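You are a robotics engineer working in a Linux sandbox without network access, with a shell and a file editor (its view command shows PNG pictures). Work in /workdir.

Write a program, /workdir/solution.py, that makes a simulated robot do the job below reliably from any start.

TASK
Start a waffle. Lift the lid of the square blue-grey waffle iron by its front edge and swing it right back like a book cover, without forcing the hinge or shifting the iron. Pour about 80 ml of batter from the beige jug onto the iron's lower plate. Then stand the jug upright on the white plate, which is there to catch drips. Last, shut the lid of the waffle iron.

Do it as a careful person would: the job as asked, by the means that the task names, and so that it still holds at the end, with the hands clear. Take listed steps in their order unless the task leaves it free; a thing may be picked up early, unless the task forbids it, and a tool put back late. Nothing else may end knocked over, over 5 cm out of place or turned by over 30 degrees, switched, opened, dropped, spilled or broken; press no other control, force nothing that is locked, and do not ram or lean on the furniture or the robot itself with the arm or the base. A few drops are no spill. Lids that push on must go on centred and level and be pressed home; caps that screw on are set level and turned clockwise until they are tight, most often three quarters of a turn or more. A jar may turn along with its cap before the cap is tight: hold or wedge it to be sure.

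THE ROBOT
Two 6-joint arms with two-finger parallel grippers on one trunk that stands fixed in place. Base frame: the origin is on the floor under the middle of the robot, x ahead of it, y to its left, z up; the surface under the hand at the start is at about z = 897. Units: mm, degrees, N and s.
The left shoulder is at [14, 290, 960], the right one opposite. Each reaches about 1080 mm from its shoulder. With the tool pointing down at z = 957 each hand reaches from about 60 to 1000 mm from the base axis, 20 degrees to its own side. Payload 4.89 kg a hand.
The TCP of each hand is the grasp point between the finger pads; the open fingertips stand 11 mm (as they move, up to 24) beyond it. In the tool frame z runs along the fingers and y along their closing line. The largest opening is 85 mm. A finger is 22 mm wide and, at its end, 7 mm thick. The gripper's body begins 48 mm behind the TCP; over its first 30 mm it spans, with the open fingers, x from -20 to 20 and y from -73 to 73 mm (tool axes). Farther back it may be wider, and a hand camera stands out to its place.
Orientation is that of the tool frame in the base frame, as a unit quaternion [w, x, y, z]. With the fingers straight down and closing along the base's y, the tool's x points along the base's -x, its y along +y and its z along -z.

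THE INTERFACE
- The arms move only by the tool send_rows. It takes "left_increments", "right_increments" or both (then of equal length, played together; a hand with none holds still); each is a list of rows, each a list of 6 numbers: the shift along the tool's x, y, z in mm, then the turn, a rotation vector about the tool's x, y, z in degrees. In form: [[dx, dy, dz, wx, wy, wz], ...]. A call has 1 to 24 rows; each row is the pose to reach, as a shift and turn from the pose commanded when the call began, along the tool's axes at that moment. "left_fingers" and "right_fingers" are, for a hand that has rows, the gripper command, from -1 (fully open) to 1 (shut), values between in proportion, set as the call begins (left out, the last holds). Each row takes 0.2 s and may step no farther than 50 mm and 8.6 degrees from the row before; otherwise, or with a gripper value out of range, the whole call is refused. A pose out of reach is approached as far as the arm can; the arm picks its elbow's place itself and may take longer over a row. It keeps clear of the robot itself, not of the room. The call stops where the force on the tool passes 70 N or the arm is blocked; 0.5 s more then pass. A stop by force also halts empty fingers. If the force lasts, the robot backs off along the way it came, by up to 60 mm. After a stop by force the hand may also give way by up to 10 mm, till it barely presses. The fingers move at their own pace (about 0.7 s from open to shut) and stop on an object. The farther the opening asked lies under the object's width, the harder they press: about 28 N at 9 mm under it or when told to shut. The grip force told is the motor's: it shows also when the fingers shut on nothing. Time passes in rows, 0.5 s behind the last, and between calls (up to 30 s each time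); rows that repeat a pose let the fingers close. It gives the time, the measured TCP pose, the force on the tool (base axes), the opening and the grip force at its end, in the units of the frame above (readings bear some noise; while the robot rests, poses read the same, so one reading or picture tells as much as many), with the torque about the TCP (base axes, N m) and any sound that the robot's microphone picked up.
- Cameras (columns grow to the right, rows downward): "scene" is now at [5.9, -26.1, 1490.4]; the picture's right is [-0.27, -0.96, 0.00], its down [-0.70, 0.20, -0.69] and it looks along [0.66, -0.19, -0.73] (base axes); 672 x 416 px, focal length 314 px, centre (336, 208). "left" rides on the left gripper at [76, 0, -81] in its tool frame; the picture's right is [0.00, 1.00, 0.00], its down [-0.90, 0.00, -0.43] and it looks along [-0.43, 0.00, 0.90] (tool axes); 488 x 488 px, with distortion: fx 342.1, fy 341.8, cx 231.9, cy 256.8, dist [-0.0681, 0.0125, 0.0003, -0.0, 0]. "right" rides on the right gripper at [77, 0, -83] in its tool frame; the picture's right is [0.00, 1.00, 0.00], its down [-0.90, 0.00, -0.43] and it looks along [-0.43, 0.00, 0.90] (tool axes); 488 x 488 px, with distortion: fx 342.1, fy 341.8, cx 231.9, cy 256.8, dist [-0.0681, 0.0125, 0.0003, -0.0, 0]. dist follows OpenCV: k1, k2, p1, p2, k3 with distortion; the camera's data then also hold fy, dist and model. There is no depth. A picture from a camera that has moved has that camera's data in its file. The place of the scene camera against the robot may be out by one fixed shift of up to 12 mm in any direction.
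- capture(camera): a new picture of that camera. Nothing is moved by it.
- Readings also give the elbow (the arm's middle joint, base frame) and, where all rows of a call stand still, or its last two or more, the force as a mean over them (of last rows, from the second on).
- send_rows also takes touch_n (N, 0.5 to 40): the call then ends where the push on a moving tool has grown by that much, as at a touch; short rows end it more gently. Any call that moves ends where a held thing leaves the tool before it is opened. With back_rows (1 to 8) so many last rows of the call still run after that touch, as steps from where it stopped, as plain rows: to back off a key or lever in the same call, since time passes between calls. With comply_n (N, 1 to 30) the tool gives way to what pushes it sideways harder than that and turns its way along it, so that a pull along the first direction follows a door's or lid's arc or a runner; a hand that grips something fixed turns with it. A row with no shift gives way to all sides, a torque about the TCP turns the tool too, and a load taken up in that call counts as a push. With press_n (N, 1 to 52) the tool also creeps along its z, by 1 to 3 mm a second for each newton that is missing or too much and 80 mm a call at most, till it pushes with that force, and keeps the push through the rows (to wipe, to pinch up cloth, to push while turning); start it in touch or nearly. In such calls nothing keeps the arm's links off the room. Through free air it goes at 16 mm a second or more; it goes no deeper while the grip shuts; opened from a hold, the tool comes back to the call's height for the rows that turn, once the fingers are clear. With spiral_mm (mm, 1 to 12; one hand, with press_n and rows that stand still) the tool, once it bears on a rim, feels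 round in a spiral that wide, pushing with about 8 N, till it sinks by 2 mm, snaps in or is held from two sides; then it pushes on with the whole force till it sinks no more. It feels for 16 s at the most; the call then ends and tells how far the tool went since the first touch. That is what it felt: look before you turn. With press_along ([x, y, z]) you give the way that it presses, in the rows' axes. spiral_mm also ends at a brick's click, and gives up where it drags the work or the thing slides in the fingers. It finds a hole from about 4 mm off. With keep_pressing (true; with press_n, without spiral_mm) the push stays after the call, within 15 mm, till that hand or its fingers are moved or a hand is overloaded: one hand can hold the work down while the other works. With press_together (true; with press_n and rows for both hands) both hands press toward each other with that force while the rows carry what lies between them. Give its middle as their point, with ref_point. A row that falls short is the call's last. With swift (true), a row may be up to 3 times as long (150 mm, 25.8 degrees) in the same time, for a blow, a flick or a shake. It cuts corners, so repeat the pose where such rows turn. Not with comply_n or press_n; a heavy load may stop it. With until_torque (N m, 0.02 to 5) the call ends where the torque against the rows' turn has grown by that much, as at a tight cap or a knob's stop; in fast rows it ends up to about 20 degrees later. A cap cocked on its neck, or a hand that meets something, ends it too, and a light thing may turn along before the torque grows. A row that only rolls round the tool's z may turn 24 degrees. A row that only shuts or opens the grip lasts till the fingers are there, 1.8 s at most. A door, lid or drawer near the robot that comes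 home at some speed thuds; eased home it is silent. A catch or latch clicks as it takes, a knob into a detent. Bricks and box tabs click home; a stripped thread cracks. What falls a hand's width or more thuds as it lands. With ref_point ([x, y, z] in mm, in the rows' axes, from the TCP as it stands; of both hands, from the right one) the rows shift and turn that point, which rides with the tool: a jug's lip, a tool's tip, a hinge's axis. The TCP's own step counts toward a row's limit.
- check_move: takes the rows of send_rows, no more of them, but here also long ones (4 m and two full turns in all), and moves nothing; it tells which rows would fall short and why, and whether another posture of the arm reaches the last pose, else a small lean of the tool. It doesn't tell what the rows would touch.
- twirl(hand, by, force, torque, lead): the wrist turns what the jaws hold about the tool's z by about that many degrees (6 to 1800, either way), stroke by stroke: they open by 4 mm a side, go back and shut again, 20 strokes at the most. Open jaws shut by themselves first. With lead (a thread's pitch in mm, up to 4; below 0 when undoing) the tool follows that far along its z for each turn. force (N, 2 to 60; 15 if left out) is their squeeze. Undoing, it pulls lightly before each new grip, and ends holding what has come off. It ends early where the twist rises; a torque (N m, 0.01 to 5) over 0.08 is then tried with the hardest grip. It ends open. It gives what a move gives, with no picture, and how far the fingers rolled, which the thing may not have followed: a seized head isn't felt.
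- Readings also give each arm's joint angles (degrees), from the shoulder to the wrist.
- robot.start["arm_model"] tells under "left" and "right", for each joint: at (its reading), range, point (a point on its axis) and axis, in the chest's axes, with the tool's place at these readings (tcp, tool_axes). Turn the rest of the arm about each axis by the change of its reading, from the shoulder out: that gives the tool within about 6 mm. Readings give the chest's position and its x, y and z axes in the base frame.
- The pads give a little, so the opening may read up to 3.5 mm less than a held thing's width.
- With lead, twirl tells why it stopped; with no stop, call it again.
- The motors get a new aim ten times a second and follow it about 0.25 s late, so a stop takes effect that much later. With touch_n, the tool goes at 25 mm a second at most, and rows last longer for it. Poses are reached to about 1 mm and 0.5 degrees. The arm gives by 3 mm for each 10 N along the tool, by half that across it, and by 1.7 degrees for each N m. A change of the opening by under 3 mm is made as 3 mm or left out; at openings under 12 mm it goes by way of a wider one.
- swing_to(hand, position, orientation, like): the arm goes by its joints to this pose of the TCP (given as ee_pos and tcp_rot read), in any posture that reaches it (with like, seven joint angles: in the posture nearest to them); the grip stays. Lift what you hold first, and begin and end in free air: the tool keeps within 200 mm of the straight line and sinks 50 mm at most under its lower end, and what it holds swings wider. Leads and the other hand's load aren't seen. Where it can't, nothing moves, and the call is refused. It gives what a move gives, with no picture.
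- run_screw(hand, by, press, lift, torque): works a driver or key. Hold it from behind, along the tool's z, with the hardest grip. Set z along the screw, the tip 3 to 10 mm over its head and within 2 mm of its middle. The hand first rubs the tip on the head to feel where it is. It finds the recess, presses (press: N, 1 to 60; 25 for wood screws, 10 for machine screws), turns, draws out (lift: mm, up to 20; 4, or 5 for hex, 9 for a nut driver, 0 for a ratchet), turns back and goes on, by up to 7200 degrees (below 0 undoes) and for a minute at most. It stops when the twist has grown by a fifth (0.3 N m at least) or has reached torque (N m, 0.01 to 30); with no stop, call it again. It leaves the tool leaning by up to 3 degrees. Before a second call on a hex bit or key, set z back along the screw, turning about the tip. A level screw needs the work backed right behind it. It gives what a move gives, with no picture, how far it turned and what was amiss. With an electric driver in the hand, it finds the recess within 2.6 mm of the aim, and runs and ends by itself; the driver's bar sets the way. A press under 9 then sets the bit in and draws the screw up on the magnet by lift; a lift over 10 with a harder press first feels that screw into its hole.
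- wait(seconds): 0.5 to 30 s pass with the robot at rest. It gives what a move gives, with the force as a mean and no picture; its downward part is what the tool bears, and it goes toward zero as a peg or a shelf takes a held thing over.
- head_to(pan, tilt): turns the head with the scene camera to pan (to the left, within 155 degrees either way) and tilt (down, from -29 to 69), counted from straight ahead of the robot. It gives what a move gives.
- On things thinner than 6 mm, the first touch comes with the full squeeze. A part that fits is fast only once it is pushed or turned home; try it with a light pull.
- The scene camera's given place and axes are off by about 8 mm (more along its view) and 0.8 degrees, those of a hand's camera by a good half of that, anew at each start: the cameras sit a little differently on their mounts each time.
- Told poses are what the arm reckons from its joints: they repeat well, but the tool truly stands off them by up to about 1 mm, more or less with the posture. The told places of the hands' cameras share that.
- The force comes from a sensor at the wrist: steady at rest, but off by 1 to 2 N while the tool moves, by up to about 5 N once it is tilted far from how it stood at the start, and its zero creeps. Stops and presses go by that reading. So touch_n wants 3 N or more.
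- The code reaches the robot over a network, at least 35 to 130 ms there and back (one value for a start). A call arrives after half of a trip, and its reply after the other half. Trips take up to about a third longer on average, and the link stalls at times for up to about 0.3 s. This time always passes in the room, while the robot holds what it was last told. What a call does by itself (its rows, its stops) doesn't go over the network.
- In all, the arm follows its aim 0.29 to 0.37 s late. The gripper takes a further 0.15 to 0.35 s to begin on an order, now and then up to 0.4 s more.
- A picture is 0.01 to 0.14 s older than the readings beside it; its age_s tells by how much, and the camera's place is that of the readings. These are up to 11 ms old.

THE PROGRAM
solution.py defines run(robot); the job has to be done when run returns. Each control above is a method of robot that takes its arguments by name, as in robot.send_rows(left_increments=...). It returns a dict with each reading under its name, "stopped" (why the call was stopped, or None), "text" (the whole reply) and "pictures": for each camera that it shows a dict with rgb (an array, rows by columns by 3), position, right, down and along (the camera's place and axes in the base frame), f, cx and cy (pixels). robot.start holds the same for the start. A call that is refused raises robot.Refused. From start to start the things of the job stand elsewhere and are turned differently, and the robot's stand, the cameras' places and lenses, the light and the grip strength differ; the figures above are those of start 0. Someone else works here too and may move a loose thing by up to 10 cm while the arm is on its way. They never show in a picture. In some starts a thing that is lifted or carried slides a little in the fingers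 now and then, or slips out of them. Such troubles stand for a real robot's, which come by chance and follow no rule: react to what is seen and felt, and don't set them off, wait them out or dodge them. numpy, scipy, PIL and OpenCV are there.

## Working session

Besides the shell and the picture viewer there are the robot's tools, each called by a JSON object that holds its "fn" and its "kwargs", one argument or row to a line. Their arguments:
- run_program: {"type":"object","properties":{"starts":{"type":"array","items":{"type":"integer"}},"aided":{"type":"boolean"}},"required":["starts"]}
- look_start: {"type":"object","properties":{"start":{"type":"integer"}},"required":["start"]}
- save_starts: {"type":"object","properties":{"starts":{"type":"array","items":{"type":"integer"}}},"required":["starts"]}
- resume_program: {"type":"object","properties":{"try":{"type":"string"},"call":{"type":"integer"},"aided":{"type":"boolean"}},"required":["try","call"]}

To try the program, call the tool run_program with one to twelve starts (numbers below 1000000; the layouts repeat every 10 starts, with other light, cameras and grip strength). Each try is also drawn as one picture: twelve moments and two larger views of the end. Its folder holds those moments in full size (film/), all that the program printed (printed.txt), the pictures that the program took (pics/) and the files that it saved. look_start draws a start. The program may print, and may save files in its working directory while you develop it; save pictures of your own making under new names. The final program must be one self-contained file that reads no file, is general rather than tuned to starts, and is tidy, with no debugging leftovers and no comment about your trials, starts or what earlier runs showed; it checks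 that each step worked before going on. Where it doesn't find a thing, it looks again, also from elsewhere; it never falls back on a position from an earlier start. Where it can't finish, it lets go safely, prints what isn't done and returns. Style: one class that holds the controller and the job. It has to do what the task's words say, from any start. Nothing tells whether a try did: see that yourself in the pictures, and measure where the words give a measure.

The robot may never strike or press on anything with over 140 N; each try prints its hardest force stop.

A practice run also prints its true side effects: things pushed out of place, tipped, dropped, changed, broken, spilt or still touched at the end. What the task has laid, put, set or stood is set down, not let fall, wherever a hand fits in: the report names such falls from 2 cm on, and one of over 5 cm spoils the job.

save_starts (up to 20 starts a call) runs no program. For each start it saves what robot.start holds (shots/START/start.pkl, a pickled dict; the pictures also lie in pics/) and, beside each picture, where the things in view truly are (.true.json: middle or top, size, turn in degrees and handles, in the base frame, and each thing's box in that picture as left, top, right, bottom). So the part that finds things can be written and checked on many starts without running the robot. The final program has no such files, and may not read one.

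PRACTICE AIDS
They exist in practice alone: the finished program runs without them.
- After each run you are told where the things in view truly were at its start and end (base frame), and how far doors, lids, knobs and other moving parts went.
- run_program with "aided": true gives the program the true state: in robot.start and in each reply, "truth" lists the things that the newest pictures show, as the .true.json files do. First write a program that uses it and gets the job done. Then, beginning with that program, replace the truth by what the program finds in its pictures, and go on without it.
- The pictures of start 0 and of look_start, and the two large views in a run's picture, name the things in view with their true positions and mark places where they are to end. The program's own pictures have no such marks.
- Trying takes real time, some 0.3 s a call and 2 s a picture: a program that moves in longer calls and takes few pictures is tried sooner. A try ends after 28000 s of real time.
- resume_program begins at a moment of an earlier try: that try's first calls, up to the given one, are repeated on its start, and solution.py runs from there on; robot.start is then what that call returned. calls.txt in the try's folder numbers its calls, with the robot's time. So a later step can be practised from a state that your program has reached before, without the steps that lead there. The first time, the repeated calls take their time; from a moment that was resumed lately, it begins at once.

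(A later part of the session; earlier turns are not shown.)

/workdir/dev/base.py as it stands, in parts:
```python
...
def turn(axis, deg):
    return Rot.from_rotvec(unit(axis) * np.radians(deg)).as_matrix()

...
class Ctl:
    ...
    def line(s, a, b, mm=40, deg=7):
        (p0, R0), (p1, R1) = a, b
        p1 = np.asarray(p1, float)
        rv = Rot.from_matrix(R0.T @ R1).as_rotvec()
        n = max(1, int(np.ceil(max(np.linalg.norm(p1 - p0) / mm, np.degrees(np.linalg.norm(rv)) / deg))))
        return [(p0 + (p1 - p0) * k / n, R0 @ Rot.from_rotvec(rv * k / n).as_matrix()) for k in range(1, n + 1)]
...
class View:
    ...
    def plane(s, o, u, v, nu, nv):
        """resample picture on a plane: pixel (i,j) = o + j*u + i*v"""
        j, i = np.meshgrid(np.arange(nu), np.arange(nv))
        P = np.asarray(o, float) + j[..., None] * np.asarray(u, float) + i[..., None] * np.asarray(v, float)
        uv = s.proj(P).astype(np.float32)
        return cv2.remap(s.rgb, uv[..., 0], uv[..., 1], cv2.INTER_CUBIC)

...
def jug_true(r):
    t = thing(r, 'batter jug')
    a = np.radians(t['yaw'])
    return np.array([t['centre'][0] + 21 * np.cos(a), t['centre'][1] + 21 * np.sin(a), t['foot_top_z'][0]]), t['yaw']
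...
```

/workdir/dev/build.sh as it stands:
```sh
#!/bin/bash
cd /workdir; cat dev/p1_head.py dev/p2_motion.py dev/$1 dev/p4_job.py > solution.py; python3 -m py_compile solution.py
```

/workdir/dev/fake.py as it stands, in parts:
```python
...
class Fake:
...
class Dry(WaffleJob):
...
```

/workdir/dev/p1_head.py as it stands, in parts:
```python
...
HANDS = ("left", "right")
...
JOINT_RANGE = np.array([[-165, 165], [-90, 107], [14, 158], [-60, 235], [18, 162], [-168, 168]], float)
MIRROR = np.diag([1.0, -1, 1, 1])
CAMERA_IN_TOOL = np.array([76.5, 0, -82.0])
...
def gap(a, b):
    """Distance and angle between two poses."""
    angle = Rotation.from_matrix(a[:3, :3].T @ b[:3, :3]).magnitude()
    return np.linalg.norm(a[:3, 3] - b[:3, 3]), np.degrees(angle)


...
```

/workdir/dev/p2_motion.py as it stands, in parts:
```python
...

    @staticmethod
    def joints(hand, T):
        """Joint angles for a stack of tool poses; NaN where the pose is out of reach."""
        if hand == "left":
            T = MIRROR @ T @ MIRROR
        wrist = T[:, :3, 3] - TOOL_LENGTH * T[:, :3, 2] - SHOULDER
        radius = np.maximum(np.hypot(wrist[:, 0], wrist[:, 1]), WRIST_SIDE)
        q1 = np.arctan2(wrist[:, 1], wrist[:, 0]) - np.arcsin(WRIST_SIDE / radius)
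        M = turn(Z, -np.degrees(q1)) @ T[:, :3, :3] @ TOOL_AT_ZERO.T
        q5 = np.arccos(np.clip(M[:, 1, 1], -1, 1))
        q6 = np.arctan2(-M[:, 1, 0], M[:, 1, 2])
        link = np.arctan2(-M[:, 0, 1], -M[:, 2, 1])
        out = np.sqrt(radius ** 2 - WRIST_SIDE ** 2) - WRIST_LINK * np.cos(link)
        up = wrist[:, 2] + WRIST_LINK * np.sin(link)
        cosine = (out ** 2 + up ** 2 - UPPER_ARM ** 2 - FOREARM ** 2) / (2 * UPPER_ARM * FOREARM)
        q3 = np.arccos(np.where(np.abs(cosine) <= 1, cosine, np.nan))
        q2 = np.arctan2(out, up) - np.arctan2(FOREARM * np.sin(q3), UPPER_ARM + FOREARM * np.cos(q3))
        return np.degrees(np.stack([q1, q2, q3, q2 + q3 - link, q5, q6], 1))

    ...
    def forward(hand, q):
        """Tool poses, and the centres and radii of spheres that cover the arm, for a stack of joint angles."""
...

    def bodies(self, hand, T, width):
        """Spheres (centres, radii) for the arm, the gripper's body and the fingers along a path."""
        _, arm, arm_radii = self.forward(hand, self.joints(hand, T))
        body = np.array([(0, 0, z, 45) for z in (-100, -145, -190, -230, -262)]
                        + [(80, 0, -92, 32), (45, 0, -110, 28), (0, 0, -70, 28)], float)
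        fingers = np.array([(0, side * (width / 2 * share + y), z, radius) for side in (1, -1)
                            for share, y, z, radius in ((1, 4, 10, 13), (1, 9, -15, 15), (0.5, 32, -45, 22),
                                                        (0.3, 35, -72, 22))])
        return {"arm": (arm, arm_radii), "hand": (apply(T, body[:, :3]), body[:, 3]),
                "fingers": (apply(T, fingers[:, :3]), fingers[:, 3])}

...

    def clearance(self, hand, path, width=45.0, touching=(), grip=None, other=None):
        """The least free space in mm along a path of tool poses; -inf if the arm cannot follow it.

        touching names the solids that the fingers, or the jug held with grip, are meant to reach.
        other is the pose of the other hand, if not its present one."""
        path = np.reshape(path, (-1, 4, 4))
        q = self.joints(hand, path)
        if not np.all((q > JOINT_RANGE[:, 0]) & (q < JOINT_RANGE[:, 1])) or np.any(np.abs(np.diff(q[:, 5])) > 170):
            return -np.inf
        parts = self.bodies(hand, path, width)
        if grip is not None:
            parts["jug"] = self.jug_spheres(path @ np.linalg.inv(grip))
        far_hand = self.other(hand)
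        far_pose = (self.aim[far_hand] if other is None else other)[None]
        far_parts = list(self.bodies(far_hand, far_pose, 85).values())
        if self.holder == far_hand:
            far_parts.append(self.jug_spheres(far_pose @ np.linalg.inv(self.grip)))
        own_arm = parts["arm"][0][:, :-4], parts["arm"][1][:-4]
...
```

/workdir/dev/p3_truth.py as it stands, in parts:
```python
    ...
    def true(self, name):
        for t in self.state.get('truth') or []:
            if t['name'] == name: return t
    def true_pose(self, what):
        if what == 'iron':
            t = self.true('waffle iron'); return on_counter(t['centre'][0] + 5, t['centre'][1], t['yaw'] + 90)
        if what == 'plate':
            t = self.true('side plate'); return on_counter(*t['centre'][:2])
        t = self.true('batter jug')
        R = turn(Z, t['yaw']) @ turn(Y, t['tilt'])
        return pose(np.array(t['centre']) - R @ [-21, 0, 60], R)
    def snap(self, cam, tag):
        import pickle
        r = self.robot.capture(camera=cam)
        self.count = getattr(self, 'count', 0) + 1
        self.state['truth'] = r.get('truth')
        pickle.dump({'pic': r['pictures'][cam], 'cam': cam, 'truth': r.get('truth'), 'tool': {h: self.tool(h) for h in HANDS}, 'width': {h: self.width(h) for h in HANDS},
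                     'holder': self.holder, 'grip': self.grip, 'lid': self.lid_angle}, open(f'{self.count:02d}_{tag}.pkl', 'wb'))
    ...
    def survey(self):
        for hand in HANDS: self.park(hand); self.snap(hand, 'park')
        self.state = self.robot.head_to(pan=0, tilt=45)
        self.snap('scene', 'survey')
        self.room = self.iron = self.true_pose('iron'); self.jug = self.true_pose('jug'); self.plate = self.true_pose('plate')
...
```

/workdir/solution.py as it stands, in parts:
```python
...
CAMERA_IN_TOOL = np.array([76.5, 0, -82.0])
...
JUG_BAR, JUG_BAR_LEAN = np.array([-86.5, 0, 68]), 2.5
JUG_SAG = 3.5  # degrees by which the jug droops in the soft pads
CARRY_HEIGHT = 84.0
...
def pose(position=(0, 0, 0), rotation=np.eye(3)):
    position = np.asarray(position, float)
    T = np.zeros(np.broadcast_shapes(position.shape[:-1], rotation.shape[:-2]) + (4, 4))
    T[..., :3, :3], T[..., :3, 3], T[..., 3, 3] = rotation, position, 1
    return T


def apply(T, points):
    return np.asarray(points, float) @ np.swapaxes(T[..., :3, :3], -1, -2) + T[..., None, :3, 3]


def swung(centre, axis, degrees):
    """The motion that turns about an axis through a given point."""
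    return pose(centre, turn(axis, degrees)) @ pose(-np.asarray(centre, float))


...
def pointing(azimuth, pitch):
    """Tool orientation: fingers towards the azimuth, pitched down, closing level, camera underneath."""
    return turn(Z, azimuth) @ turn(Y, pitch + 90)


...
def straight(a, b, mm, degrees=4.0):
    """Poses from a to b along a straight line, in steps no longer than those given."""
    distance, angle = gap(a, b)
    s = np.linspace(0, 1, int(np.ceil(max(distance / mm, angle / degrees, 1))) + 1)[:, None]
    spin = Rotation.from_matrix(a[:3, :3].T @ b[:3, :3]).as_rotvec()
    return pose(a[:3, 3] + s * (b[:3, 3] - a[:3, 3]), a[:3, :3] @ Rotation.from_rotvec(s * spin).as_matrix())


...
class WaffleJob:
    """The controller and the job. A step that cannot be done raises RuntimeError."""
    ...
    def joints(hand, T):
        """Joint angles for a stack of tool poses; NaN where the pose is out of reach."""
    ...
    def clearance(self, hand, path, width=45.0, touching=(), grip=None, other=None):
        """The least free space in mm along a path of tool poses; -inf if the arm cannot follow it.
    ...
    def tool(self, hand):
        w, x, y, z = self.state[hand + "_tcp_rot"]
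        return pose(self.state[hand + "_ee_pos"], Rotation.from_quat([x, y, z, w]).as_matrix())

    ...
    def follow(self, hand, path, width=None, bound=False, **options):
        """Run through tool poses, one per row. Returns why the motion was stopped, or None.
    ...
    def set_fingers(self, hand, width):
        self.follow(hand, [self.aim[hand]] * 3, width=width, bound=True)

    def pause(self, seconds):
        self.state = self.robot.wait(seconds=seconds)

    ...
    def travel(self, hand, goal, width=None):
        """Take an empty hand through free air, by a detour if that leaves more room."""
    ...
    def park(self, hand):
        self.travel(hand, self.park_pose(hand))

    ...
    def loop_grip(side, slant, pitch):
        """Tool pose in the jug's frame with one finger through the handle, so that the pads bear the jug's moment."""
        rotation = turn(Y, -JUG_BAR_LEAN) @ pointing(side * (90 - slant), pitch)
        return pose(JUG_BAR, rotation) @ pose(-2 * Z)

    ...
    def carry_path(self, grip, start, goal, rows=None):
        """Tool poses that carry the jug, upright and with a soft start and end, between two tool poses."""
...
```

```bash
cd /workdir; grep -v '^arc' runs/011_start9/printed.txt | cut -c1-220; ls runs/011_start9 runs/011_start9/film; for s in 1 3 5 6 7 8 10; do echo; echo $s; grep -E 'jugpre|level|pouring|landed' runs/011_start$s/printed.txt | sed 's/lid .*//'; done
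```

```text
7 find the iron, the jug and the plate jug ([501.0, -47.0, 957.0], -130.0, 0) lid -0.0 iron ([761.0, 100.0], -90.0) plate [516.0, 246.0]
16 ironpre left jug ([501.0, -47.0, 957.0], -130.0, 0) lid -0.0 iron ([761.0, 100.0], -90.0) plate [516.0, 246.0]
63 end None [-2.5  2.1 -1.2] [] jug ([501.0, -47.0, 957.0], -130.0, 0) lid 97.6 iron ([761.0, 100.0], -90.0) plate [516.0, 246.0]
67 open the lid jug ([501.0, -47.0, 957.0], -130.0, 0) lid 97.7 iron ([761.0, 100.0], -90.0) plate [516.0, 246.0]
84 jugpre left jug ([501.0, -47.0, 957.0], -130.0, 0) lid 97.7 iron ([761.0, 100.0], -90.0) plate [516.0, 246.0]
106 level [-0.8 -3.5 -0.1] jug ([594.0, 131.0, 983.0], -75.0, 56) lid 97.7 iron ([761.0, 100.0], -90.0) plate [516.0, 246.0]
137 pouring 63.179134574653375 jug ([667.0, 207.0, 1069.0], 143.0, 96) lid 98.2 iron ([761.0, 100.0], -90.0) plate [516.0, 246.0]
160 level [-0.8 -1.9 -2.6] jug ([548.0, 134.0, 1001.0], -135.0, 74) lid 98.5 iron ([761.0, 100.0], -90.0) plate [516.0, 246.0]
poured 52 ml of 260 ml
191 pouring 65.43327945285138 jug ([666.0, 193.0, 1071.0], -179.0, 101) lid 98.6 iron ([761.0, 100.0], -90.0) plate [516.0, 246.0]
214 level [-1.  -2.2 -2.7] jug ([547.0, 135.0, 1001.0], -136.0, 75) lid 98.8 iron ([761.0, 100.0], -90.0) plate [516.0, 246.0]
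poured 80 ml of 260 ml
219 pour the batter jug ([547.0, 135.0, 1001.0], -136.0, 75) lid 98.8 iron ([761.0, 100.0], -90.0) plate [516.0, 246.0]
232 landed jug ([477.0, 253.0, 972.0], -75.0, 61) lid 98.8 iron ([761.0, 100.0], -90.0) plate [514.0, 244.0]
256 stand the jug on the plate jug ([502.0, 270.0, 947.0], -65.0, 87) lid 98.8 iron ([761.0, 100.0], -90.0) plate [514.0, 244.0]
261 ironpre left jug ([502.0, 270.0, 947.0], -65.0, 87) lid 98.8 iron ([761.0, 100.0], -90.0) plate [514.0, 244.0]
304 end stopped in row 8 (left hand): the force on the tool changed by as much as was asked; the commanded pose now lies on the row's line, as far along as the tool got [-0.3 -0.3 -3. ] [] jug ([502.0, 270.0, 947.0], -65
308 shut the lid jug ([502.0, 270.0, 947.0], -65.0, 87) lid -0.0 iron ([761.0, 100.0], -90.0) plate [514.0, 244.0]
runs/011_start9:
01_park.pkl
02_park.pkl
03_survey.pkl
04_irontop.pkl
05_ironpre.pkl
06_ironpost.pkl
07_jugtop.pkl
08_jugpre.pkl
09_level.pkl
10_held.pkl
11_level.pkl
12_held.pkl
13_level.pkl
14_held.pkl
15_platescene.pkl
16_placed.pkl
17_jugtop.pkl
18_pan.pkl
19_ironpre.pkl
20_ironpost.pkl
calls.txt
film
film.png
pics
printed.txt
solution.py

runs/011_start9/film:
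00_0s.png
01_16s.png
02_36s.png
03_63s.png
04_85s.png
05_104s.png
06_129s.png
07_158s.png
08_194s.png
09_232s.png
10_270s.png
11_314s.png

1
87 jugpre left jug ([477.0, -96.0, 957.0], -106.0, 0) 
110 level [-1.4  0.2 -3.3] jug ([535.0, 122.0, 1042.0], -102.0, 1) 
139 pouring 63.179134574653375 jug ([697.0, 179.0, 1075.0], -56.0, 63) 
159 level [-1.5  0.4 -2.6] jug ([533.0, 123.0, 1042.0], -103.0, 1) 
188 pouring 65.43327945285138 jug ([698.0, 178.0, 1073.0], -59.0, 65) 
208 level [-1.2  0.2 -2.6] jug ([532.0, 123.0, 1042.0], -104.0, 0) 
223 landed jug ([494.0, 243.0, 965.0], -74.0, 1) 

3
88 jugpre left jug ([462.0, -125.0, 957.0], -102.0, 0) 
110 level [ 1.3  0.4 -5.6] jug ([484.0, 73.0, 1041.0], -100.0, 0) 
138 pouring 63.179134574653375 jug ([646.0, 129.0, 1074.0], -56.0, 63) 
159 level [ 1.4  1.1 -4.9] jug ([481.0, 72.0, 1040.0], -103.0, 0) 
187 pouring 65.43327945285138 jug ([647.0, 126.0, 1074.0], -59.0, 65) 
207 level [ 0.8  0.9 -4.8] jug ([480.0, 73.0, 1038.0], -104.0, 3) 
220 landed jug ([483.0, 172.0, 967.0], -89.0, 3) 

5
85 jugpre right jug ([495.0, -238.0, 957.0], 101.0, 0) 
109 level [-0.7 -1.1 -3.3] jug ([485.0, 79.0, 1040.0], 102.0, 0) 
137 pouring 63.179134574653375 jug ([715.0, -7.0, 1060.0], 92.0, 64) 
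158 level [-0.5 -0.4 -2.7] jug ([483.0, 79.0, 1039.0], 101.0, 4) 
186 pouring 65.43327945285138 jug ([716.0, -5.0, 1059.0], 92.0, 66) 
206 level [-0.6 -1.4 -2.5] jug ([484.0, 80.0, 1039.0], 101.0, 4) 
217 landed jug ([459.0, 148.0, 968.0], 101.0, 4) 

6
85 jugpre left jug ([519.0, -97.0, 957.0], 14.0, 0) 
109 level [ 0.6 -0.7 -4.4] jug ([459.0, 97.0, 1042.0], 11.0, 0) 
137 pouring 63.179134574653375 jug ([611.0, 83.0, 1063.0], 13.0, 64) 
157 level [ 1.1 -0.1 -3.9] jug ([460.0, 97.0, 1039.0], 11.0, 3) 
186 pouring 65.43327945285138 jug ([610.0, 81.0, 1060.0], 9.0, 67) 
207 level [ 0.6 -0.3 -3.6] jug ([460.0, 96.0, 1037.0], 10.0, 7) 
221 landed jug ([446.0, 203.0, 970.0], 54.0, 7) 

7
89 jugpre left jug ([456.0, -114.0, 957.0], -10.0, 0) 
110 level [ 0.2  0.5 -6.2] jug ([460.0, -5.0, 1042.0], 10.0, 1) 
137 pouring 63.179134574653375 jug ([614.0, -19.0, 1064.0], 11.0, 63) 
156 level [ 0.4  0.7 -4.9] jug ([460.0, -5.0, 1042.0], 11.0, 1) 
184 pouring 65.43327945285138 jug ([615.0, -18.0, 1063.0], 11.0, 65) 
203 level [ 0.3  0.8 -4.8] jug ([459.0, -4.0, 1042.0], 11.0, 1) 
216 landed jug ([468.0, 96.0, 965.0], 11.0, 1) 

8
82 jugpre left jug ([509.0, -70.0, 957.0], -120.0, 0) 
103 level [-0.  -0.2 -3.7] jug ([545.0, 67.0, 1042.0], -130.0, 1) 
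133 pouring 63.179134574653375 jug ([698.0, 129.0, 1075.0], -55.0, 63) 
156 level [-0.2 -0.3 -2.9] jug ([544.0, 67.0, 1042.0], -132.0, 1) 
186 pouring 65.43327945285138 jug ([698.0, 127.0, 1073.0], -56.0, 65) 
208 level [ 0.  -0.  -2.7] jug ([544.0, 68.0, 1043.0], -133.0, 1) 
222 landed jug ([536.0, 172.0, 967.0], -87.0, 2) 

10
90 jugpre left jug ([538.0, -257.0, 957.0], -100.0, 0) 
116 level [ 2.1  1.6 -5.2] jug ([480.0, 72.0, 1036.0], -89.0, 6) 
144 pouring 63.179134574653375 jug ([642.0, 130.0, 1072.0], -49.0, 66) 
164 level [ 1.9  2.1 -3.7] jug ([479.0, 73.0, 1037.0], -88.0, 6) 
192 pouring 65.43327945285138 jug ([644.0, 129.0, 1071.0], -49.0, 68) 
213 level [ 2.2  1.6 -3.9] jug ([480.0, 72.0, 1034.0], -87.0, 9) 
226 landed jug ([482.0, 171.0, 969.0], -73.0, 5) 
```

View /workdir/runs/011_start9/film.png

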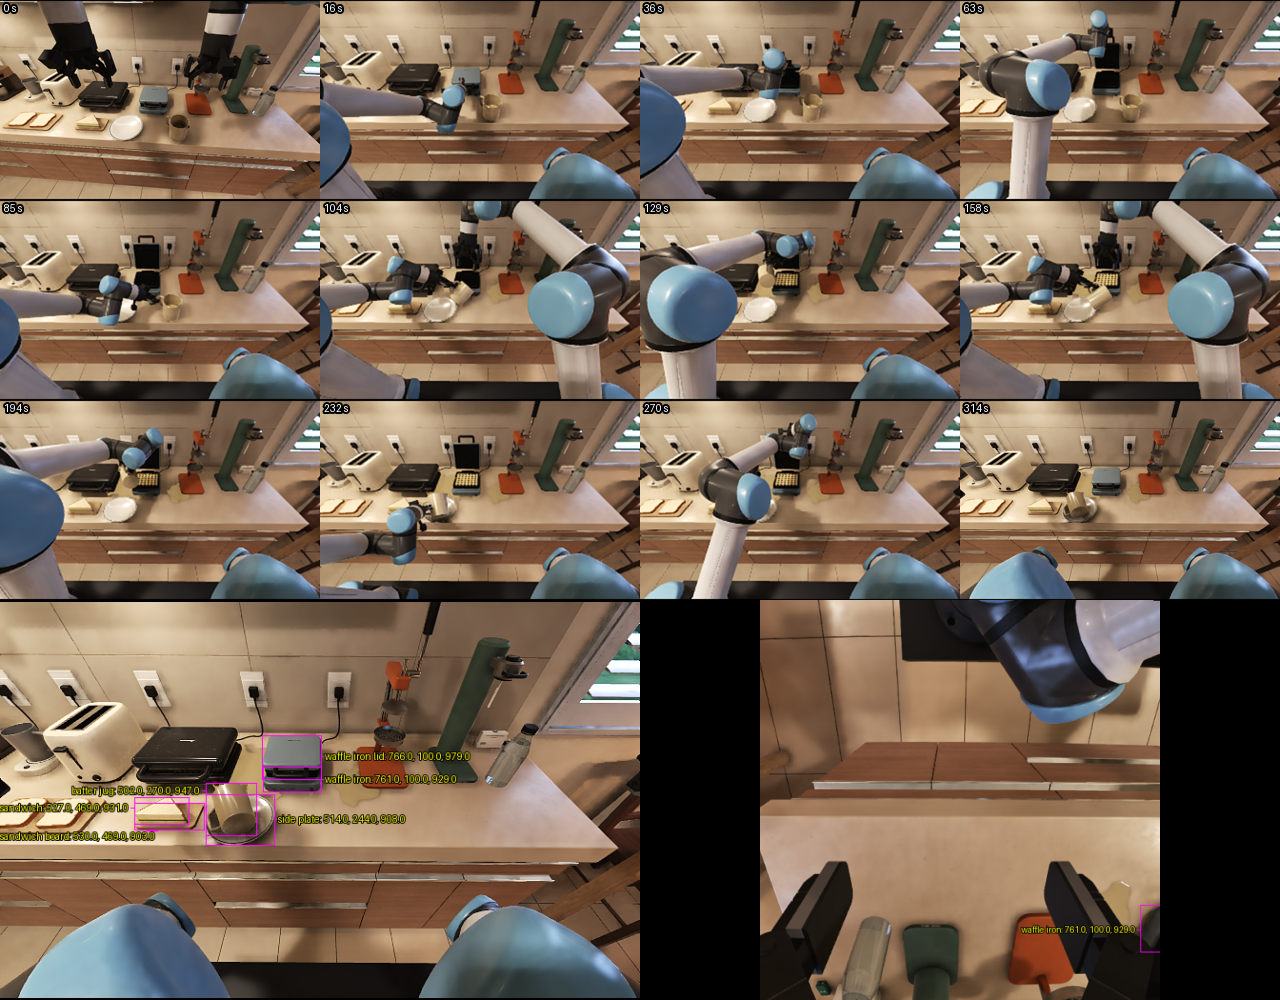

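```bash
cd /workdir; sed -n 30,56p runs/011_start9/calls.txt; python3 - <<'E'
import pickle,cv2,numpy as np
ims=[]
for f in ['011_start9/08_jugpre','011_start9/10_held','011_start9/09_level','011_start8/08_jugpre','011_start8/10_held','011_start8/09_level']:
    d=pickle.load(open(f'runs/{f}.pkl','rb')); print(f,d['width'],d['holder'], None if d['grip'] is None else d['grip'].round(2)[:3].tolist())
    ims.append(d['pic']['rgb'][::-1,::-1,::-1])
cv2.imwrite('dev/v.png',np.vstack([np.hstack(ims[:3]),np.hstack(ims[3:])]))
E
```

```text
30 57.1 s send_rows
31 62.6 s send_rows
32 65.2 s send_rows
33 67.3 s send_rows
34 67.4 s capture
35 73.1 s send_rows
36 74.0 s send_rows
37 79.5 s send_rows
38 79.6 s capture
39 83.6 s send_rows
40 83.7 s capture
41 84.8 s send_rows
42 88.1 s send_rows
43 89.8 s send_rows
44 91.8 s send_rows
45 94.3 s send_rows
46 98.3 s send_rows
47 104.0 s send_rows
48 106.1 s wait
49 106.2 s capture
50 106.2 s capture
51 111.7 s send_rows
52 117.2 s send_rows
53 118.4 s send_rows
54 123.9 s send_rows
55 129.4 s send_rows
56 137.0 s wait
011_start9/08_jugpre {'left': 32.0, 'right': 85.0} None None
011_start9/10_held {'left': 11.7, 'right': 85.0} left [[-0.09, -0.96, 0.26, -87.02], [-0.65, 0.26, 0.72, -1.44], [-0.76, -0.1, -0.65, 69.29]]
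011_start9/09_level {'left': 11.7, 'right': 85.0} left [[-0.09, -0.96, 0.26, -87.02], [-0.65, 0.26, 0.72, -1.44], [-0.76, -0.1, -0.65, 69.29]]
011_start8/08_jugpre {'left': 32.4, 'right': 85.1} None None
011_start8/10_held {'left': 11.5, 'right': 85.1} left [[-0.09, -0.96, 0.26, -87.02], [-0.65, 0.26, 0.72, -1.44], [-0.76, -0.1, -0.65, 69.29]]
011_start8/09_level {'left': 11.5, 'right': 85.1} left [[-0.09, -0.96, 0.26, -87.02], [-0.65, 0.26, 0.72, -1.44], [-0.76, -0.1, -0.65, 69.29]]
```

View /workdir/dev/v.png

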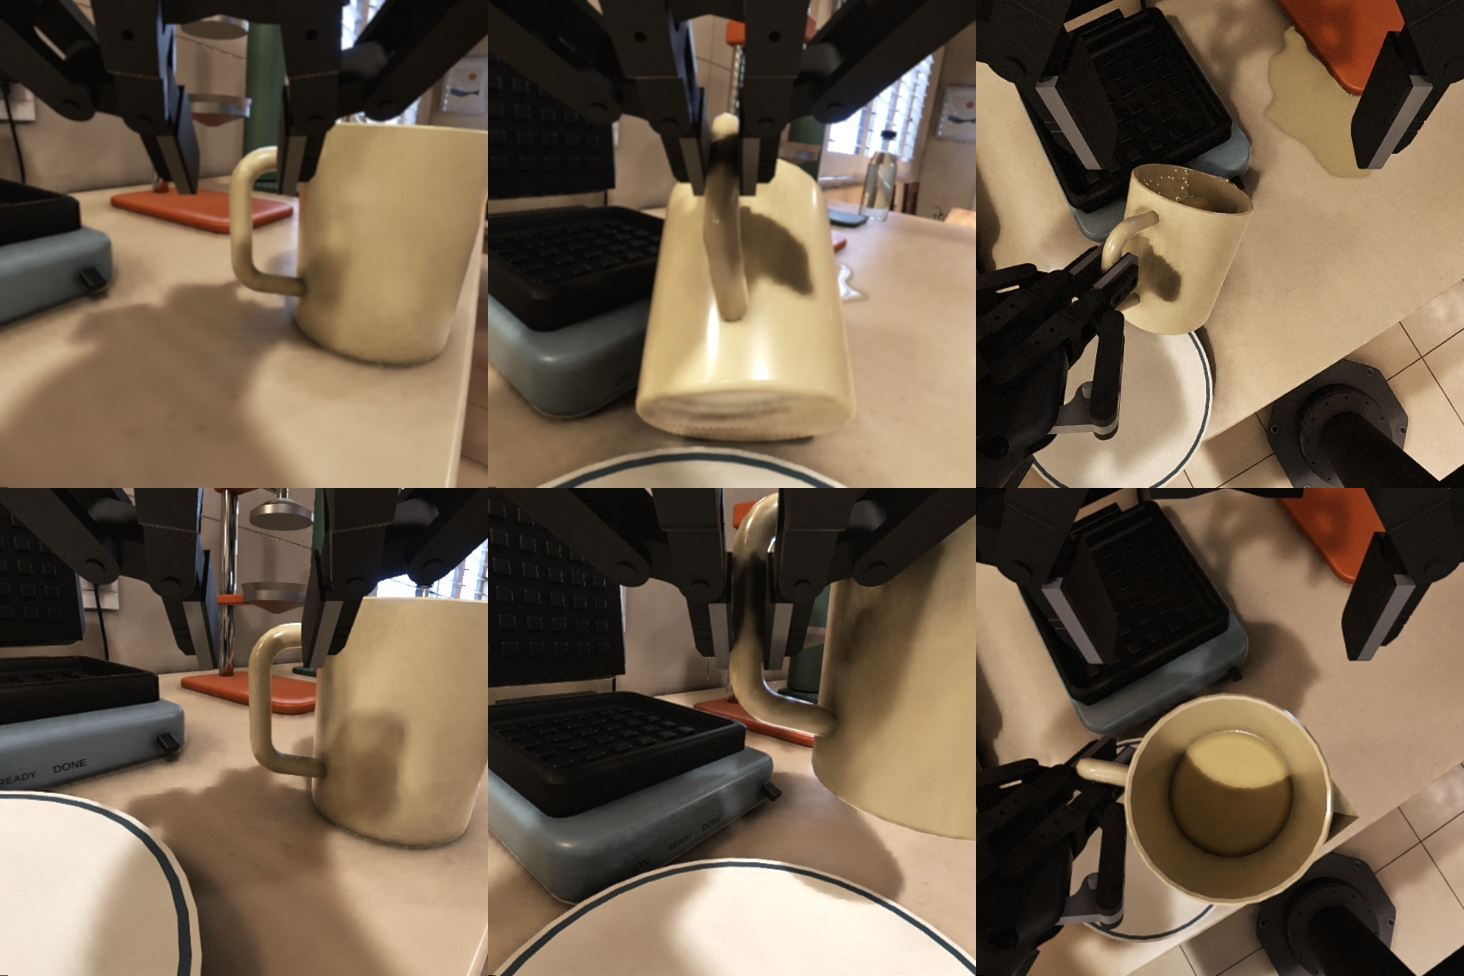

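```bash
cd /workdir; cat > dev/t_lift.py <<'E'

def run(robot):
    J = WaffleJob(robot); J.snap('scene', 'x')
    J.room = J.iron = J.true_pose('iron'); J.jug = J.true_pose('jug'); J.plate = J.true_pose('plate'); J.lid_angle = 97.7
    hand = 'left'
    grip = J.loop_grip(1, 15, 42)
    goal = J.jug @ grip
    def log(tag):
        s = J.state
        rel = np.linalg.inv(J.true_pose('jug')) @ J.tool(hand)
        j = J.true('batter jug')
        print(tag, s['t'], 'F', s[hand + '_contact_force'], 'M', s[hand + '_moment'], 'w', s[hand + '_grip_width'], 'gf', s[hand + '_gripper_force'], j['centre'], j['yaw'], j['tilt'], 'tcp z', s[hand + '_ee_pos'][2], s['stopped'])
    log('start'); print(J.state['text'])
    J.set_fingers(hand, 0); log('shut')
    J.holder, J.grip = hand, swung(JUG_BAR, Y, -JUG_SAG) @ grip
    lifted = pose(CARRY_HEIGHT * Z) @ J.jug @ J.grip
    path = straight(goal, pose(15 * Z) @ J.jug @ J.grip, 3)[1:]
    path = np.vstack([path, J.carry_path(J.grip, path[-1], lifted)])
    for k in range(0, len(path), 2):
        J.follow(hand, path[k:k + 2], bound=True); log(k)
    for k in range(6):
        J.pause(1); log('wait')
E
dev/build.sh p3_truth.py; cat dev/t_lift.py >> solution.py
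```

```text
(no output)
```

{"fn": "resume_program", "kwargs": {
  "try": "011_start9",
  "call": 42,
  "aided": true
}}

```text
start 9: the program ran to its end; ended at 108 s after 15 calls; force stops 0; side effects: batter jug tipped; spilled 7 ml or g; batter jug is still touched; something was spilt; picture: runs/012_start9/film.png
truly, at the start (base frame, mm): waffle iron lid middle [766.0, 100.0, 979.0], turned to -0.0 degrees (shut 0.0, open 100.0); batter jug middle [501.0, -47.0, 957.0], turned -130.0 degrees; waffle iron middle [761.0, 100.0, 929.0], turned -90.0 degrees; side plate middle [516.0, 246.0, 908.0], turned 5.0 degrees; citrus press ram middle [770.0, -230.0, 1161.0], slid to -0.0 (shut 0.0, open 70.0)
truly, at the end (base frame, mm): waffle iron lid middle [896.0, 100.0, 1069.0], turned to 97.7 degrees (shut 0.0, open 100.0); batter jug middle [548.0, -35.0, 987.0], turned -79.0 degrees; waffle iron middle [761.0, 100.0, 929.0], turned -90.0 degrees; side plate middle [516.0, 246.0, 908.0], turned 5.0 degrees; citrus press ram middle [770.0, -230.0, 1161.0], slid to -0.0 (shut 0.0, open 70.0); citrus press middle [790.0, -230.0, 1069.0], turned -90.0 degrees; tableware top drawer middle [671.0, 125.0, 737.0], slid to 0.0 (shut 0.0, open 440.0); sandwich press switch middle [659.0, 360.0, 925.0], turned to -7.0 degrees (shut -7.0, open 7.0)
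truly, parts that move: waffle iron lid turns from 0 (shut) to 100 (open) degrees: -0 at the start, -0 to 97.7 on the way, 97.7 at the end; citrus press ram slides from 0 (shut) to 70 (open) mm: -0 at the start, -0 to -0 on the way, -0 at the end; waffle iron switch turns from -25 (shut) to 25 (open) degrees: -25 at the start, -25 to -25 on the way, -25 at the end; sandwich press switch turns from -7 (shut) to 7 (open) degrees: -7 at the start, -7 to -7 on the way, -7 at the end; tableware top drawer slides from 0 (shut) to 440 (open) mm: 0 at the start, 0 to 0 on the way, 0 at the end; sandwich press lid turns from 0 (shut) to 100 (open) degrees: -0 at the start, -0 to -0 on the way, -0 at the end
 [-0.6, -1.7, 0.4] M [0.14, 0.02, 0.24] w 32.0 gf 0.0 [501.0, -47.0, 957.0] -130.0 0 tcp z 966.5 None
t: 88.1
left_ee_pos: [542.2, 4.5, 966.5]
left_tcp_rot: [0.356, 0.413, 0.812, -0.207]
left_contact_force: [-0.6, -1.7, 0.4]
left_moment: [0.14, 0.02, 0.24]
left_grip_width: 32.0
left_gripper_force: 0.0
left_joint angles: [17.7, 17.1, 0.0, 124.1, 182.5, 61.7, -25.3]
left_elbow: [177.2, 374.8, 1365.9]
right_ee_pos: [269.7, -469.9, 1269.2]
right_tcp_rot: [0.001, 0.0, 1.0, 0.0]
right_contact_force: [-0.1, -0.1, -0.3]
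right_moment: [0.01, -0.01, -0.01]
right_grip_width: 85.0
right_gripper_force: 0.1
right_joint angles: [-51.8, -37.6, 0.0, 94.4, 56.8, 89.9, -51.9]
right_elbow: [-95.0, -211.9, 1297.0]
left joints allow a turn about the tool's z of: [150.0, -200.0]
chest position: [0.1, 0.1, 960.0]
chest axes: [[1.0, 0.0, 0.0], [0.0, 1.0, 0.0], [0.0, 0.0, 1.0]]
head pan, tilt: [0.0, 45.0]
shut 90.0 F [-2.1, -3.4, 1.9] M [-0.19, 0.51, 0.23] w 12.5 gf 26.4 [501.0, -46.0, 957.0] -130.0 0 tcp z 966.9 None
0 91.1 F [-0.7, -2.0, -4.9] M [0.39, -0.24, 0.24] w 11.7 gf 26.8 [502.0, -46.0, 959.0] -131.0 2 tcp z 970.9 None
2 92.5 F [-0.9, -2.2, -5.1] M [0.44, -0.31, 0.29] w 11.7 gf 26.7 [501.0, -46.0, 968.0] -131.0 1 tcp z 977.7 None
4 93.6 F [-0.4, -1.8, -5.6] M [0.36, -0.28, 0.21] w 11.7 gf 26.7 [501.0, -47.0, 974.0] -131.0 1 tcp z 983.2 None
6 94.7 F [-0.8, -1.9, -4.9] M [0.43, -0.28, 0.25] w 11.7 gf 27.0 [502.0, -46.0, 989.0] -131.0 1 tcp z 998.2 None
8 96.0 F [-0.5, -2.0, -5.3] M [0.41, -0.28, 0.22] w 11.7 gf 26.4 [501.0, -46.0, 1012.0] -131.0 1 tcp z 1021.2 None
10 97.3 F [-1.0, -1.2, 0.2] M [0.36, 0.18, 0.2] w 11.7 gf 26.1 [543.0, -42.0, 983.0] -86.0 49 tcp z 1042.3 None
12 98.4 F [-0.8, -2.1, -5.4] M [0.31, -0.04, 0.27] w 11.7 gf 27.1 [548.0, -36.0, 987.0] -79.0 53 tcp z 1049.8 None
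wait 100.0 F [-0.6, -2.1, -5.0] M [0.34, 0.0, 0.25] w 11.7 gf 26.3 [548.0, -35.0, 987.0] -79.0 53 tcp z 1050.1 None
wait 101.6 F [-0.5, -2.2, -5.0] M [0.35, 0.01, 0.25] w 11.7 gf 26.3 [548.0, -35.0, 987.0] -79.0 53 tcp z 1050.0 None
wait 103.2 F [-0.6, -2.0, -5.1] M [0.32, 0.0, 0.24] w 11.7 gf 26.9 [548.0, -35.0, 987.0] -79.0 53 tcp z 1050.0 None
wait 104.8 F [-0.6, -2.2, -5.1] M [0.34, 0.0, 0.25] w 11.7 gf 26.0 [548.0, -35.0, 987.0] -79.0 53 tcp z 1050.0 None
wait 106.4 F [-0.6, -2.2, -5.1] M [0.34, 0.01, 0.25] w 11.7 gf 27.2 [548.0, -35.0, 987.0] -79.0 53 tcp z 1050.0 None
wait 108.0 F [-0.6, -2.0, -5.1] M [0.33, 0.0, 0.25] w 11.7 gf 26.9 [548.0, -35.0, 987.0] -79.0 53 tcp z 1050.0 None
```

```bash
cd /workdir; cat > dev/g4.py <<'E'
import sys; sys.path.insert(0,'dev')
from base import *
ims=[]
for f in ['011_start9/08_jugpre','011_start8/08_jugpre','011_start6/08_jugpre']:
    d=pickle.load(open(f'runs/{f}.pkl','rb')); V=View(d['pic'])
    p,yaw=jug_true(d); R=turn([0,0,1],yaw)
    s=0.25
    im=V.plane(p+R@[-110,0,140],R[:,0]*s,np.array([0,0,-s]),400,600)[...,::-1].copy()
    for x in range(-110,-10,10):
        j=int((x+110)/s); cv2.line(im,(j,0),(j,600),(255,255,0) if x%50==0 else (160,90,0),1); cv2.putText(im,str(x),(j+1,12),0,0.35,(0,0,255))
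    for z in range(0,140,10):
        i=int((140-z)/s); cv2.line(im,(0,i),(400,i),(255,255,0) if z%50==0 else (160,90,0),1); cv2.putText(im,str(z),(1,i-1),0,0.35,(0,0,255))
    ims.append(im)
cv2.imwrite('dev/v.png',np.hstack(ims))
E
python3 dev/g4.py
```

```text
(no output)
```

View /workdir/dev/v.png

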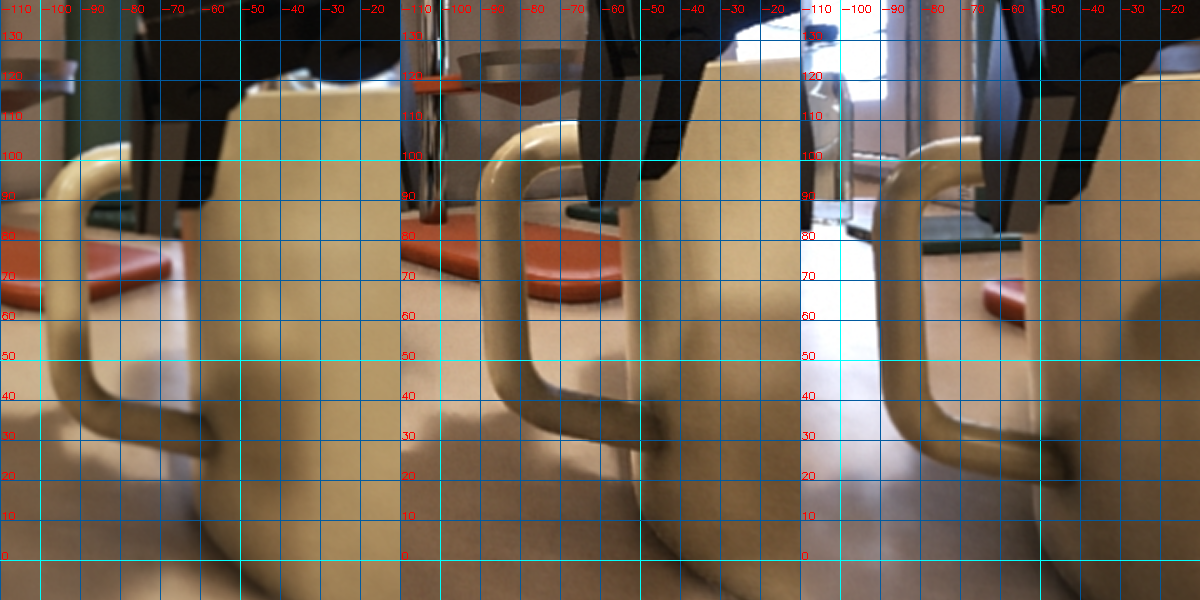

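```bash
cd /workdir; cat > dev/t_hook.py <<'E'

def run(robot):
    MODE = 'H1'
    J = WaffleJob(robot); J.snap('scene', 'x')
    J.room = J.iron = J.true_pose('iron'); J.jug = J.true_pose('jug'); J.plate = J.true_pose('plate'); J.lid_angle = 97.7
    hand, side = 'left', 1
    if MODE == 'H1':
        grip = pose((-87.3, 0, 78), turn(Y, -2.5) @ pointing(side * 90, 0) @ turn(Z, 180)) @ pose(-2 * Z); sag = 6; w = 32
    if MODE == 'H2':
        grip = pose((-66, 0, 103), pointing(side * 90, 0) @ turn(Z, 90 * side)) @ pose(-2 * Z); sag = 6; w = 30
        print('camera in jug', apply(grip, [CAMERA_IN_TOOL]))
    goal = J.jug @ grip
    def log(tag):
        s = J.state
        rel = np.linalg.inv(J.true_pose('jug')) @ J.tool(hand)
        j = J.true('batter jug')
        print(tag, s['t'], 'F', s[hand + '_contact_force'], 'M', s[hand + '_moment'], 'w', s[hand + '_grip_width'], 'gf', s[hand + '_gripper_force'], j['centre'], j['yaw'], j['tilt'], 'tcp z', s[hand + '_ee_pos'][2], 'tcp in jug', rel[:3, 3].round(), s['stopped'])
    print(J.joints(hand, goal[None]).round(), J.clearance(hand, goal, 32, ('jug',)))
    J.park('right')
    J.travel(hand, goal @ pose(-70 * Z), width=w)
    J.snap(hand, 'pre')
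    J.follow(hand, straight(J.tool(hand), goal, 5)[1:], touch_n=4); log('start')
    J.set_fingers(hand, 0); log('shut')
    J.snap(hand, 'shut')
    J.holder, J.grip = hand, swung(JUG_BAR, Y, -sag) @ grip
    lifted = pose(CARRY_HEIGHT * Z) @ J.jug @ J.grip
    path = straight(goal, pose(15 * Z) @ J.jug @ J.grip, 3)[1:]
    path = np.vstack([path, J.carry_path(J.grip, path[-1], lifted)])
    for k in range(0, len(path), 2):
        J.follow(hand, path[k:k + 2], bound=True); log(k)
    for k in range(3):
        J.pause(1); log('wait')
    J.snap(hand, 'held')
E
dev/build.sh p3_truth.py; cat dev/t_hook.py >> solution.py
```

```text
(no output)
```

{"fn": "resume_program", "kwargs": {
  "try": "011_start9",
  "call": 38,
  "aided": true
}}

```text
start 9: the program crashed; ended at 80 s after 1 calls; force stops 0; side effects: none; picture: runs/013_start9/film.png
truly, at the start (base frame, mm): waffle iron lid middle [766.0, 100.0, 979.0], turned to -0.0 degrees (shut 0.0, open 100.0); batter jug middle [501.0, -47.0, 957.0], turned -130.0 degrees; waffle iron middle [761.0, 100.0, 929.0], turned -90.0 degrees; side plate middle [516.0, 246.0, 908.0], turned 5.0 degrees; citrus press ram middle [770.0, -230.0, 1161.0], slid to -0.0 (shut 0.0, open 70.0)
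truly, at the end (base frame, mm): waffle iron lid middle [896.0, 100.0, 1069.0], turned to 97.7 degrees (shut 0.0, open 100.0); batter jug middle [501.0, -47.0, 957.0], turned -130.0 degrees; waffle iron middle [761.0, 100.0, 929.0], turned -90.0 degrees; side plate middle [516.0, 246.0, 908.0], turned 5.0 degrees; waffle iron switch middle [640.0, 32.0, 915.0], turned to -25.0 degrees (shut -25.0, open 25.0); citrus press ram middle [770.0, -230.0, 1161.0], slid to -0.0 (shut 0.0, open 70.0); citrus press middle [790.0, -230.0, 1069.0], turned -90.0 degrees; citrus press lever middle [840.0, -289.0, 1319.0], turned to -0.0 degrees (shut 0.0, open 90.0)
truly, parts that move: waffle iron lid turns from 0 (shut) to 100 (open) degrees: -0 at the start, -0 to 97.7 on the way, 97.7 at the end; citrus press ram slides from 0 (shut) to 70 (open) mm: -0 at the start, -0 to -0 on the way, -0 at the end; waffle iron switch turns from -25 (shut) to 25 (open) degrees: -25 at the start, -25 to -25 on the way, -25 at the end; sandwich press switch turns from -7 (shut) to 7 (open) degrees: -7 at the start, -7 to -7 on the way, -7 at the end; tableware top drawer slides from 0 (shut) to 440 (open) mm: 0 at the start, 0 to 0 on the way, 0 at the end; sandwich press lid turns from 0 (shut) to 100 (open) degrees: -0 at the start, -0 to -0 on the way, -0 at the end; citrus press lever turns from 0 (shut) to 90 (open) degrees: -0 at the start, -0 to -0 on the way, -0 at the end
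[[  21.   45.  125.  260.   71. -178.]] -inf
Traceback (most recent call last):
  File "solution.py", line 774, in run
    J.travel(hand, goal @ pose(-70 * Z), width=w)
    ~~~~~~~~^^^^^^^^^^^^^^^^^^^^^^^^^^^^^^^^^^^^^
  File "solution.py", line 326, in travel
    raise RuntimeError(f"no free way for the {hand} arm")
RuntimeError: no free way for the left arm
```

```bash
cd /workdir; python3 - <<'E'
s=open('dev/p2_motion.py').read()
s=s.replace('''    @staticmethod
    def joints(hand, T):
        """Joint angles for a stack of tool poses; NaN where the pose is out of reach."""
''','''    def joints(self, hand, T, wrist_sign=None):
        """Joint angles for a stack of tool poses; NaN where the pose is out of reach.

        wrist_sign picks one of the wrist's two postures, by default the present one."""
        sign = wrist_sign or self.wrist_sign(hand)
''')
s=s.replace('''        q5 = np.arccos(np.clip(M[:, 1, 1], -1, 1))
        q6 = np.arctan2(-M[:, 1, 0], M[:, 1, 2])
        link = np.arctan2(-M[:, 0, 1], -M[:, 2, 1])
''','''        q5 = sign * np.arccos(np.clip(M[:, 1, 1], -1, 1))
        q6 = np.arctan2(-sign * M[:, 1, 0], sign * M[:, 1, 2])
        link = np.arctan2(-sign * M[:, 0, 1], -sign * M[:, 2, 1])
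''')
s=s.replace('''    def bodies(self, hand, T, width):''','''    def wrist_sign(self, hand):
        return 1 if self.state[hand + "_joint angles"][5] > 0 else -1

    def bodies(self, hand, T, width, wrist_sign=None):''')
s=s.replace("self.forward(hand, self.joints(hand, T))","self.forward(hand, self.joints(hand, T, wrist_sign))")
s=s.replace("grip=None, other=None):\n        \"\"\"The least","grip=None, other=None, wrist_sign=None):\n        \"\"\"The least")
s=s.replace('''        q = self.joints(hand, path)
        if not''','''        q = self.joints(hand, path, wrist_sign)
        q[:, 4] = np.abs(q[:, 4])
        if not''')
s=s.replace("parts = self.bodies(hand, path, width)","parts = self.bodies(hand, path, width, wrist_sign)")
s=s.replace('''    @staticmethod
    def park_pose(hand):
        side = 1 if hand == "left" else -1
        return pose((270, side * 470, 1270), pointing(0, 90))
''','''    def park_pose(self, hand, wrist_sign=None):
        side = 1 if hand == "left" else -1
        if (wrist_sign or self.wrist_sign(hand)) == STEEP:
            return pose((270, side * 470, 1270), pointing(0, 90))
        return pose((500, side * 500, 1300), pointing(0, 0) @ turn(Z, 180))

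    def set_wrist(self, hand, wrist_sign):
        """Change the wrist's posture, in the free air of the parking place."""
        if self.wrist_sign(hand) == wrist_sign:
            return
        self.park(hand)
        goal = self.park_pose(hand, wrist_sign)
        like = np.insert(self.joints(hand, goal[None], wrist_sign)[0], 2, 0)
        x, y, z, w = Rotation.from_matrix(goal[:3, :3]).as_quat()
        self.state = self.robot.swing_to(hand=hand, position=goal[:3, 3].tolist(), orientation=[w, x, y, z],
                                         like=like.tolist())
        self.aim[hand] = self.tool(hand)
        if self.wrist_sign(hand) != wrist_sign:
            raise RuntimeError(f"the {hand} wrist did not turn over")
''')
open('dev/p2_motion.py','w').write(s)
s=open('dev/p1_head.py').read()
s=s.replace('''MIRROR = ''','''STEEP, LEVEL = 1, -1  # the wrist's two postures, named after the tool directions that they suit
MIRROR = ''',1)
open('dev/p1_head.py','w').write(s)
s=open('dev/t_hook.py').read()
s=s.replace("""    print(J.joints(hand, goal[None]).round(), J.clearance(hand, goal, 32, ('jug',)))
    J.park('right')
""","""    J.park('right')
    J.set_wrist(hand, LEVEL); print(J.state['text'][:600])
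    print(J.joints(hand, goal[None]).round(), J.clearance(hand, goal, 32, ('jug',)))
""")
open('dev/t_hook.py','w').write(s)
E
dev/build.sh p3_truth.py; cat dev/t_hook.py >> solution.py; cat > dev/k3.py <<'E'
import sys; sys.path.insert(0,'/workdir/dev'); sys.path.insert(0,'/workdir')
from fake import *
J=Dry(Fake(9)); J.survey()
for h in HANDS:
    for sg in (1,-1):
        T=J.park_pose(h,sg); q=J.joints(h,T[None],sg); print(h,sg,q.round(),gap(J.forward(h,q)[0][0],T),J.clearance(h,T,85,wrist_sign=sg))
grip = pose((-87.3, 0, 78), turn(Y, -2.5) @ pointing(90, 0) @ turn(Z, 180)) @ pose(-2 * Z)
T=J.jug@grip; print(J.joints('left',T[None],-1).round(), J.clearance('left',T,32,('jug',),wrist_sign=-1))
E
python3 dev/k3.py
```

```text
left 1 [[-52. -37.  94.  57.  90. -52.]] (np.float64(5.684341886080802e-14), np.float64(8.417638487406018e-15)) -36.58731333004533
left -1 [[-61. -31. 110. -11. -29.   0.]] (np.float64(1.7053025658242404e-13), np.float64(8.964392224669504e-15)) -5.955905068928644
right 1 [[-52. -37.  94.  57.  90. -52.]] (np.float64(5.684341886080802e-14), np.float64(8.417638487406018e-15)) -36.58731333004533
right -1 [[-61. -31. 110. -11. -29.   0.]] (np.float64(1.7053025658242404e-13), np.float64(8.964392224669504e-15)) -5.955905068928644
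[[ 21.  15. 123.  49. -71.   3.]] 33.0
```

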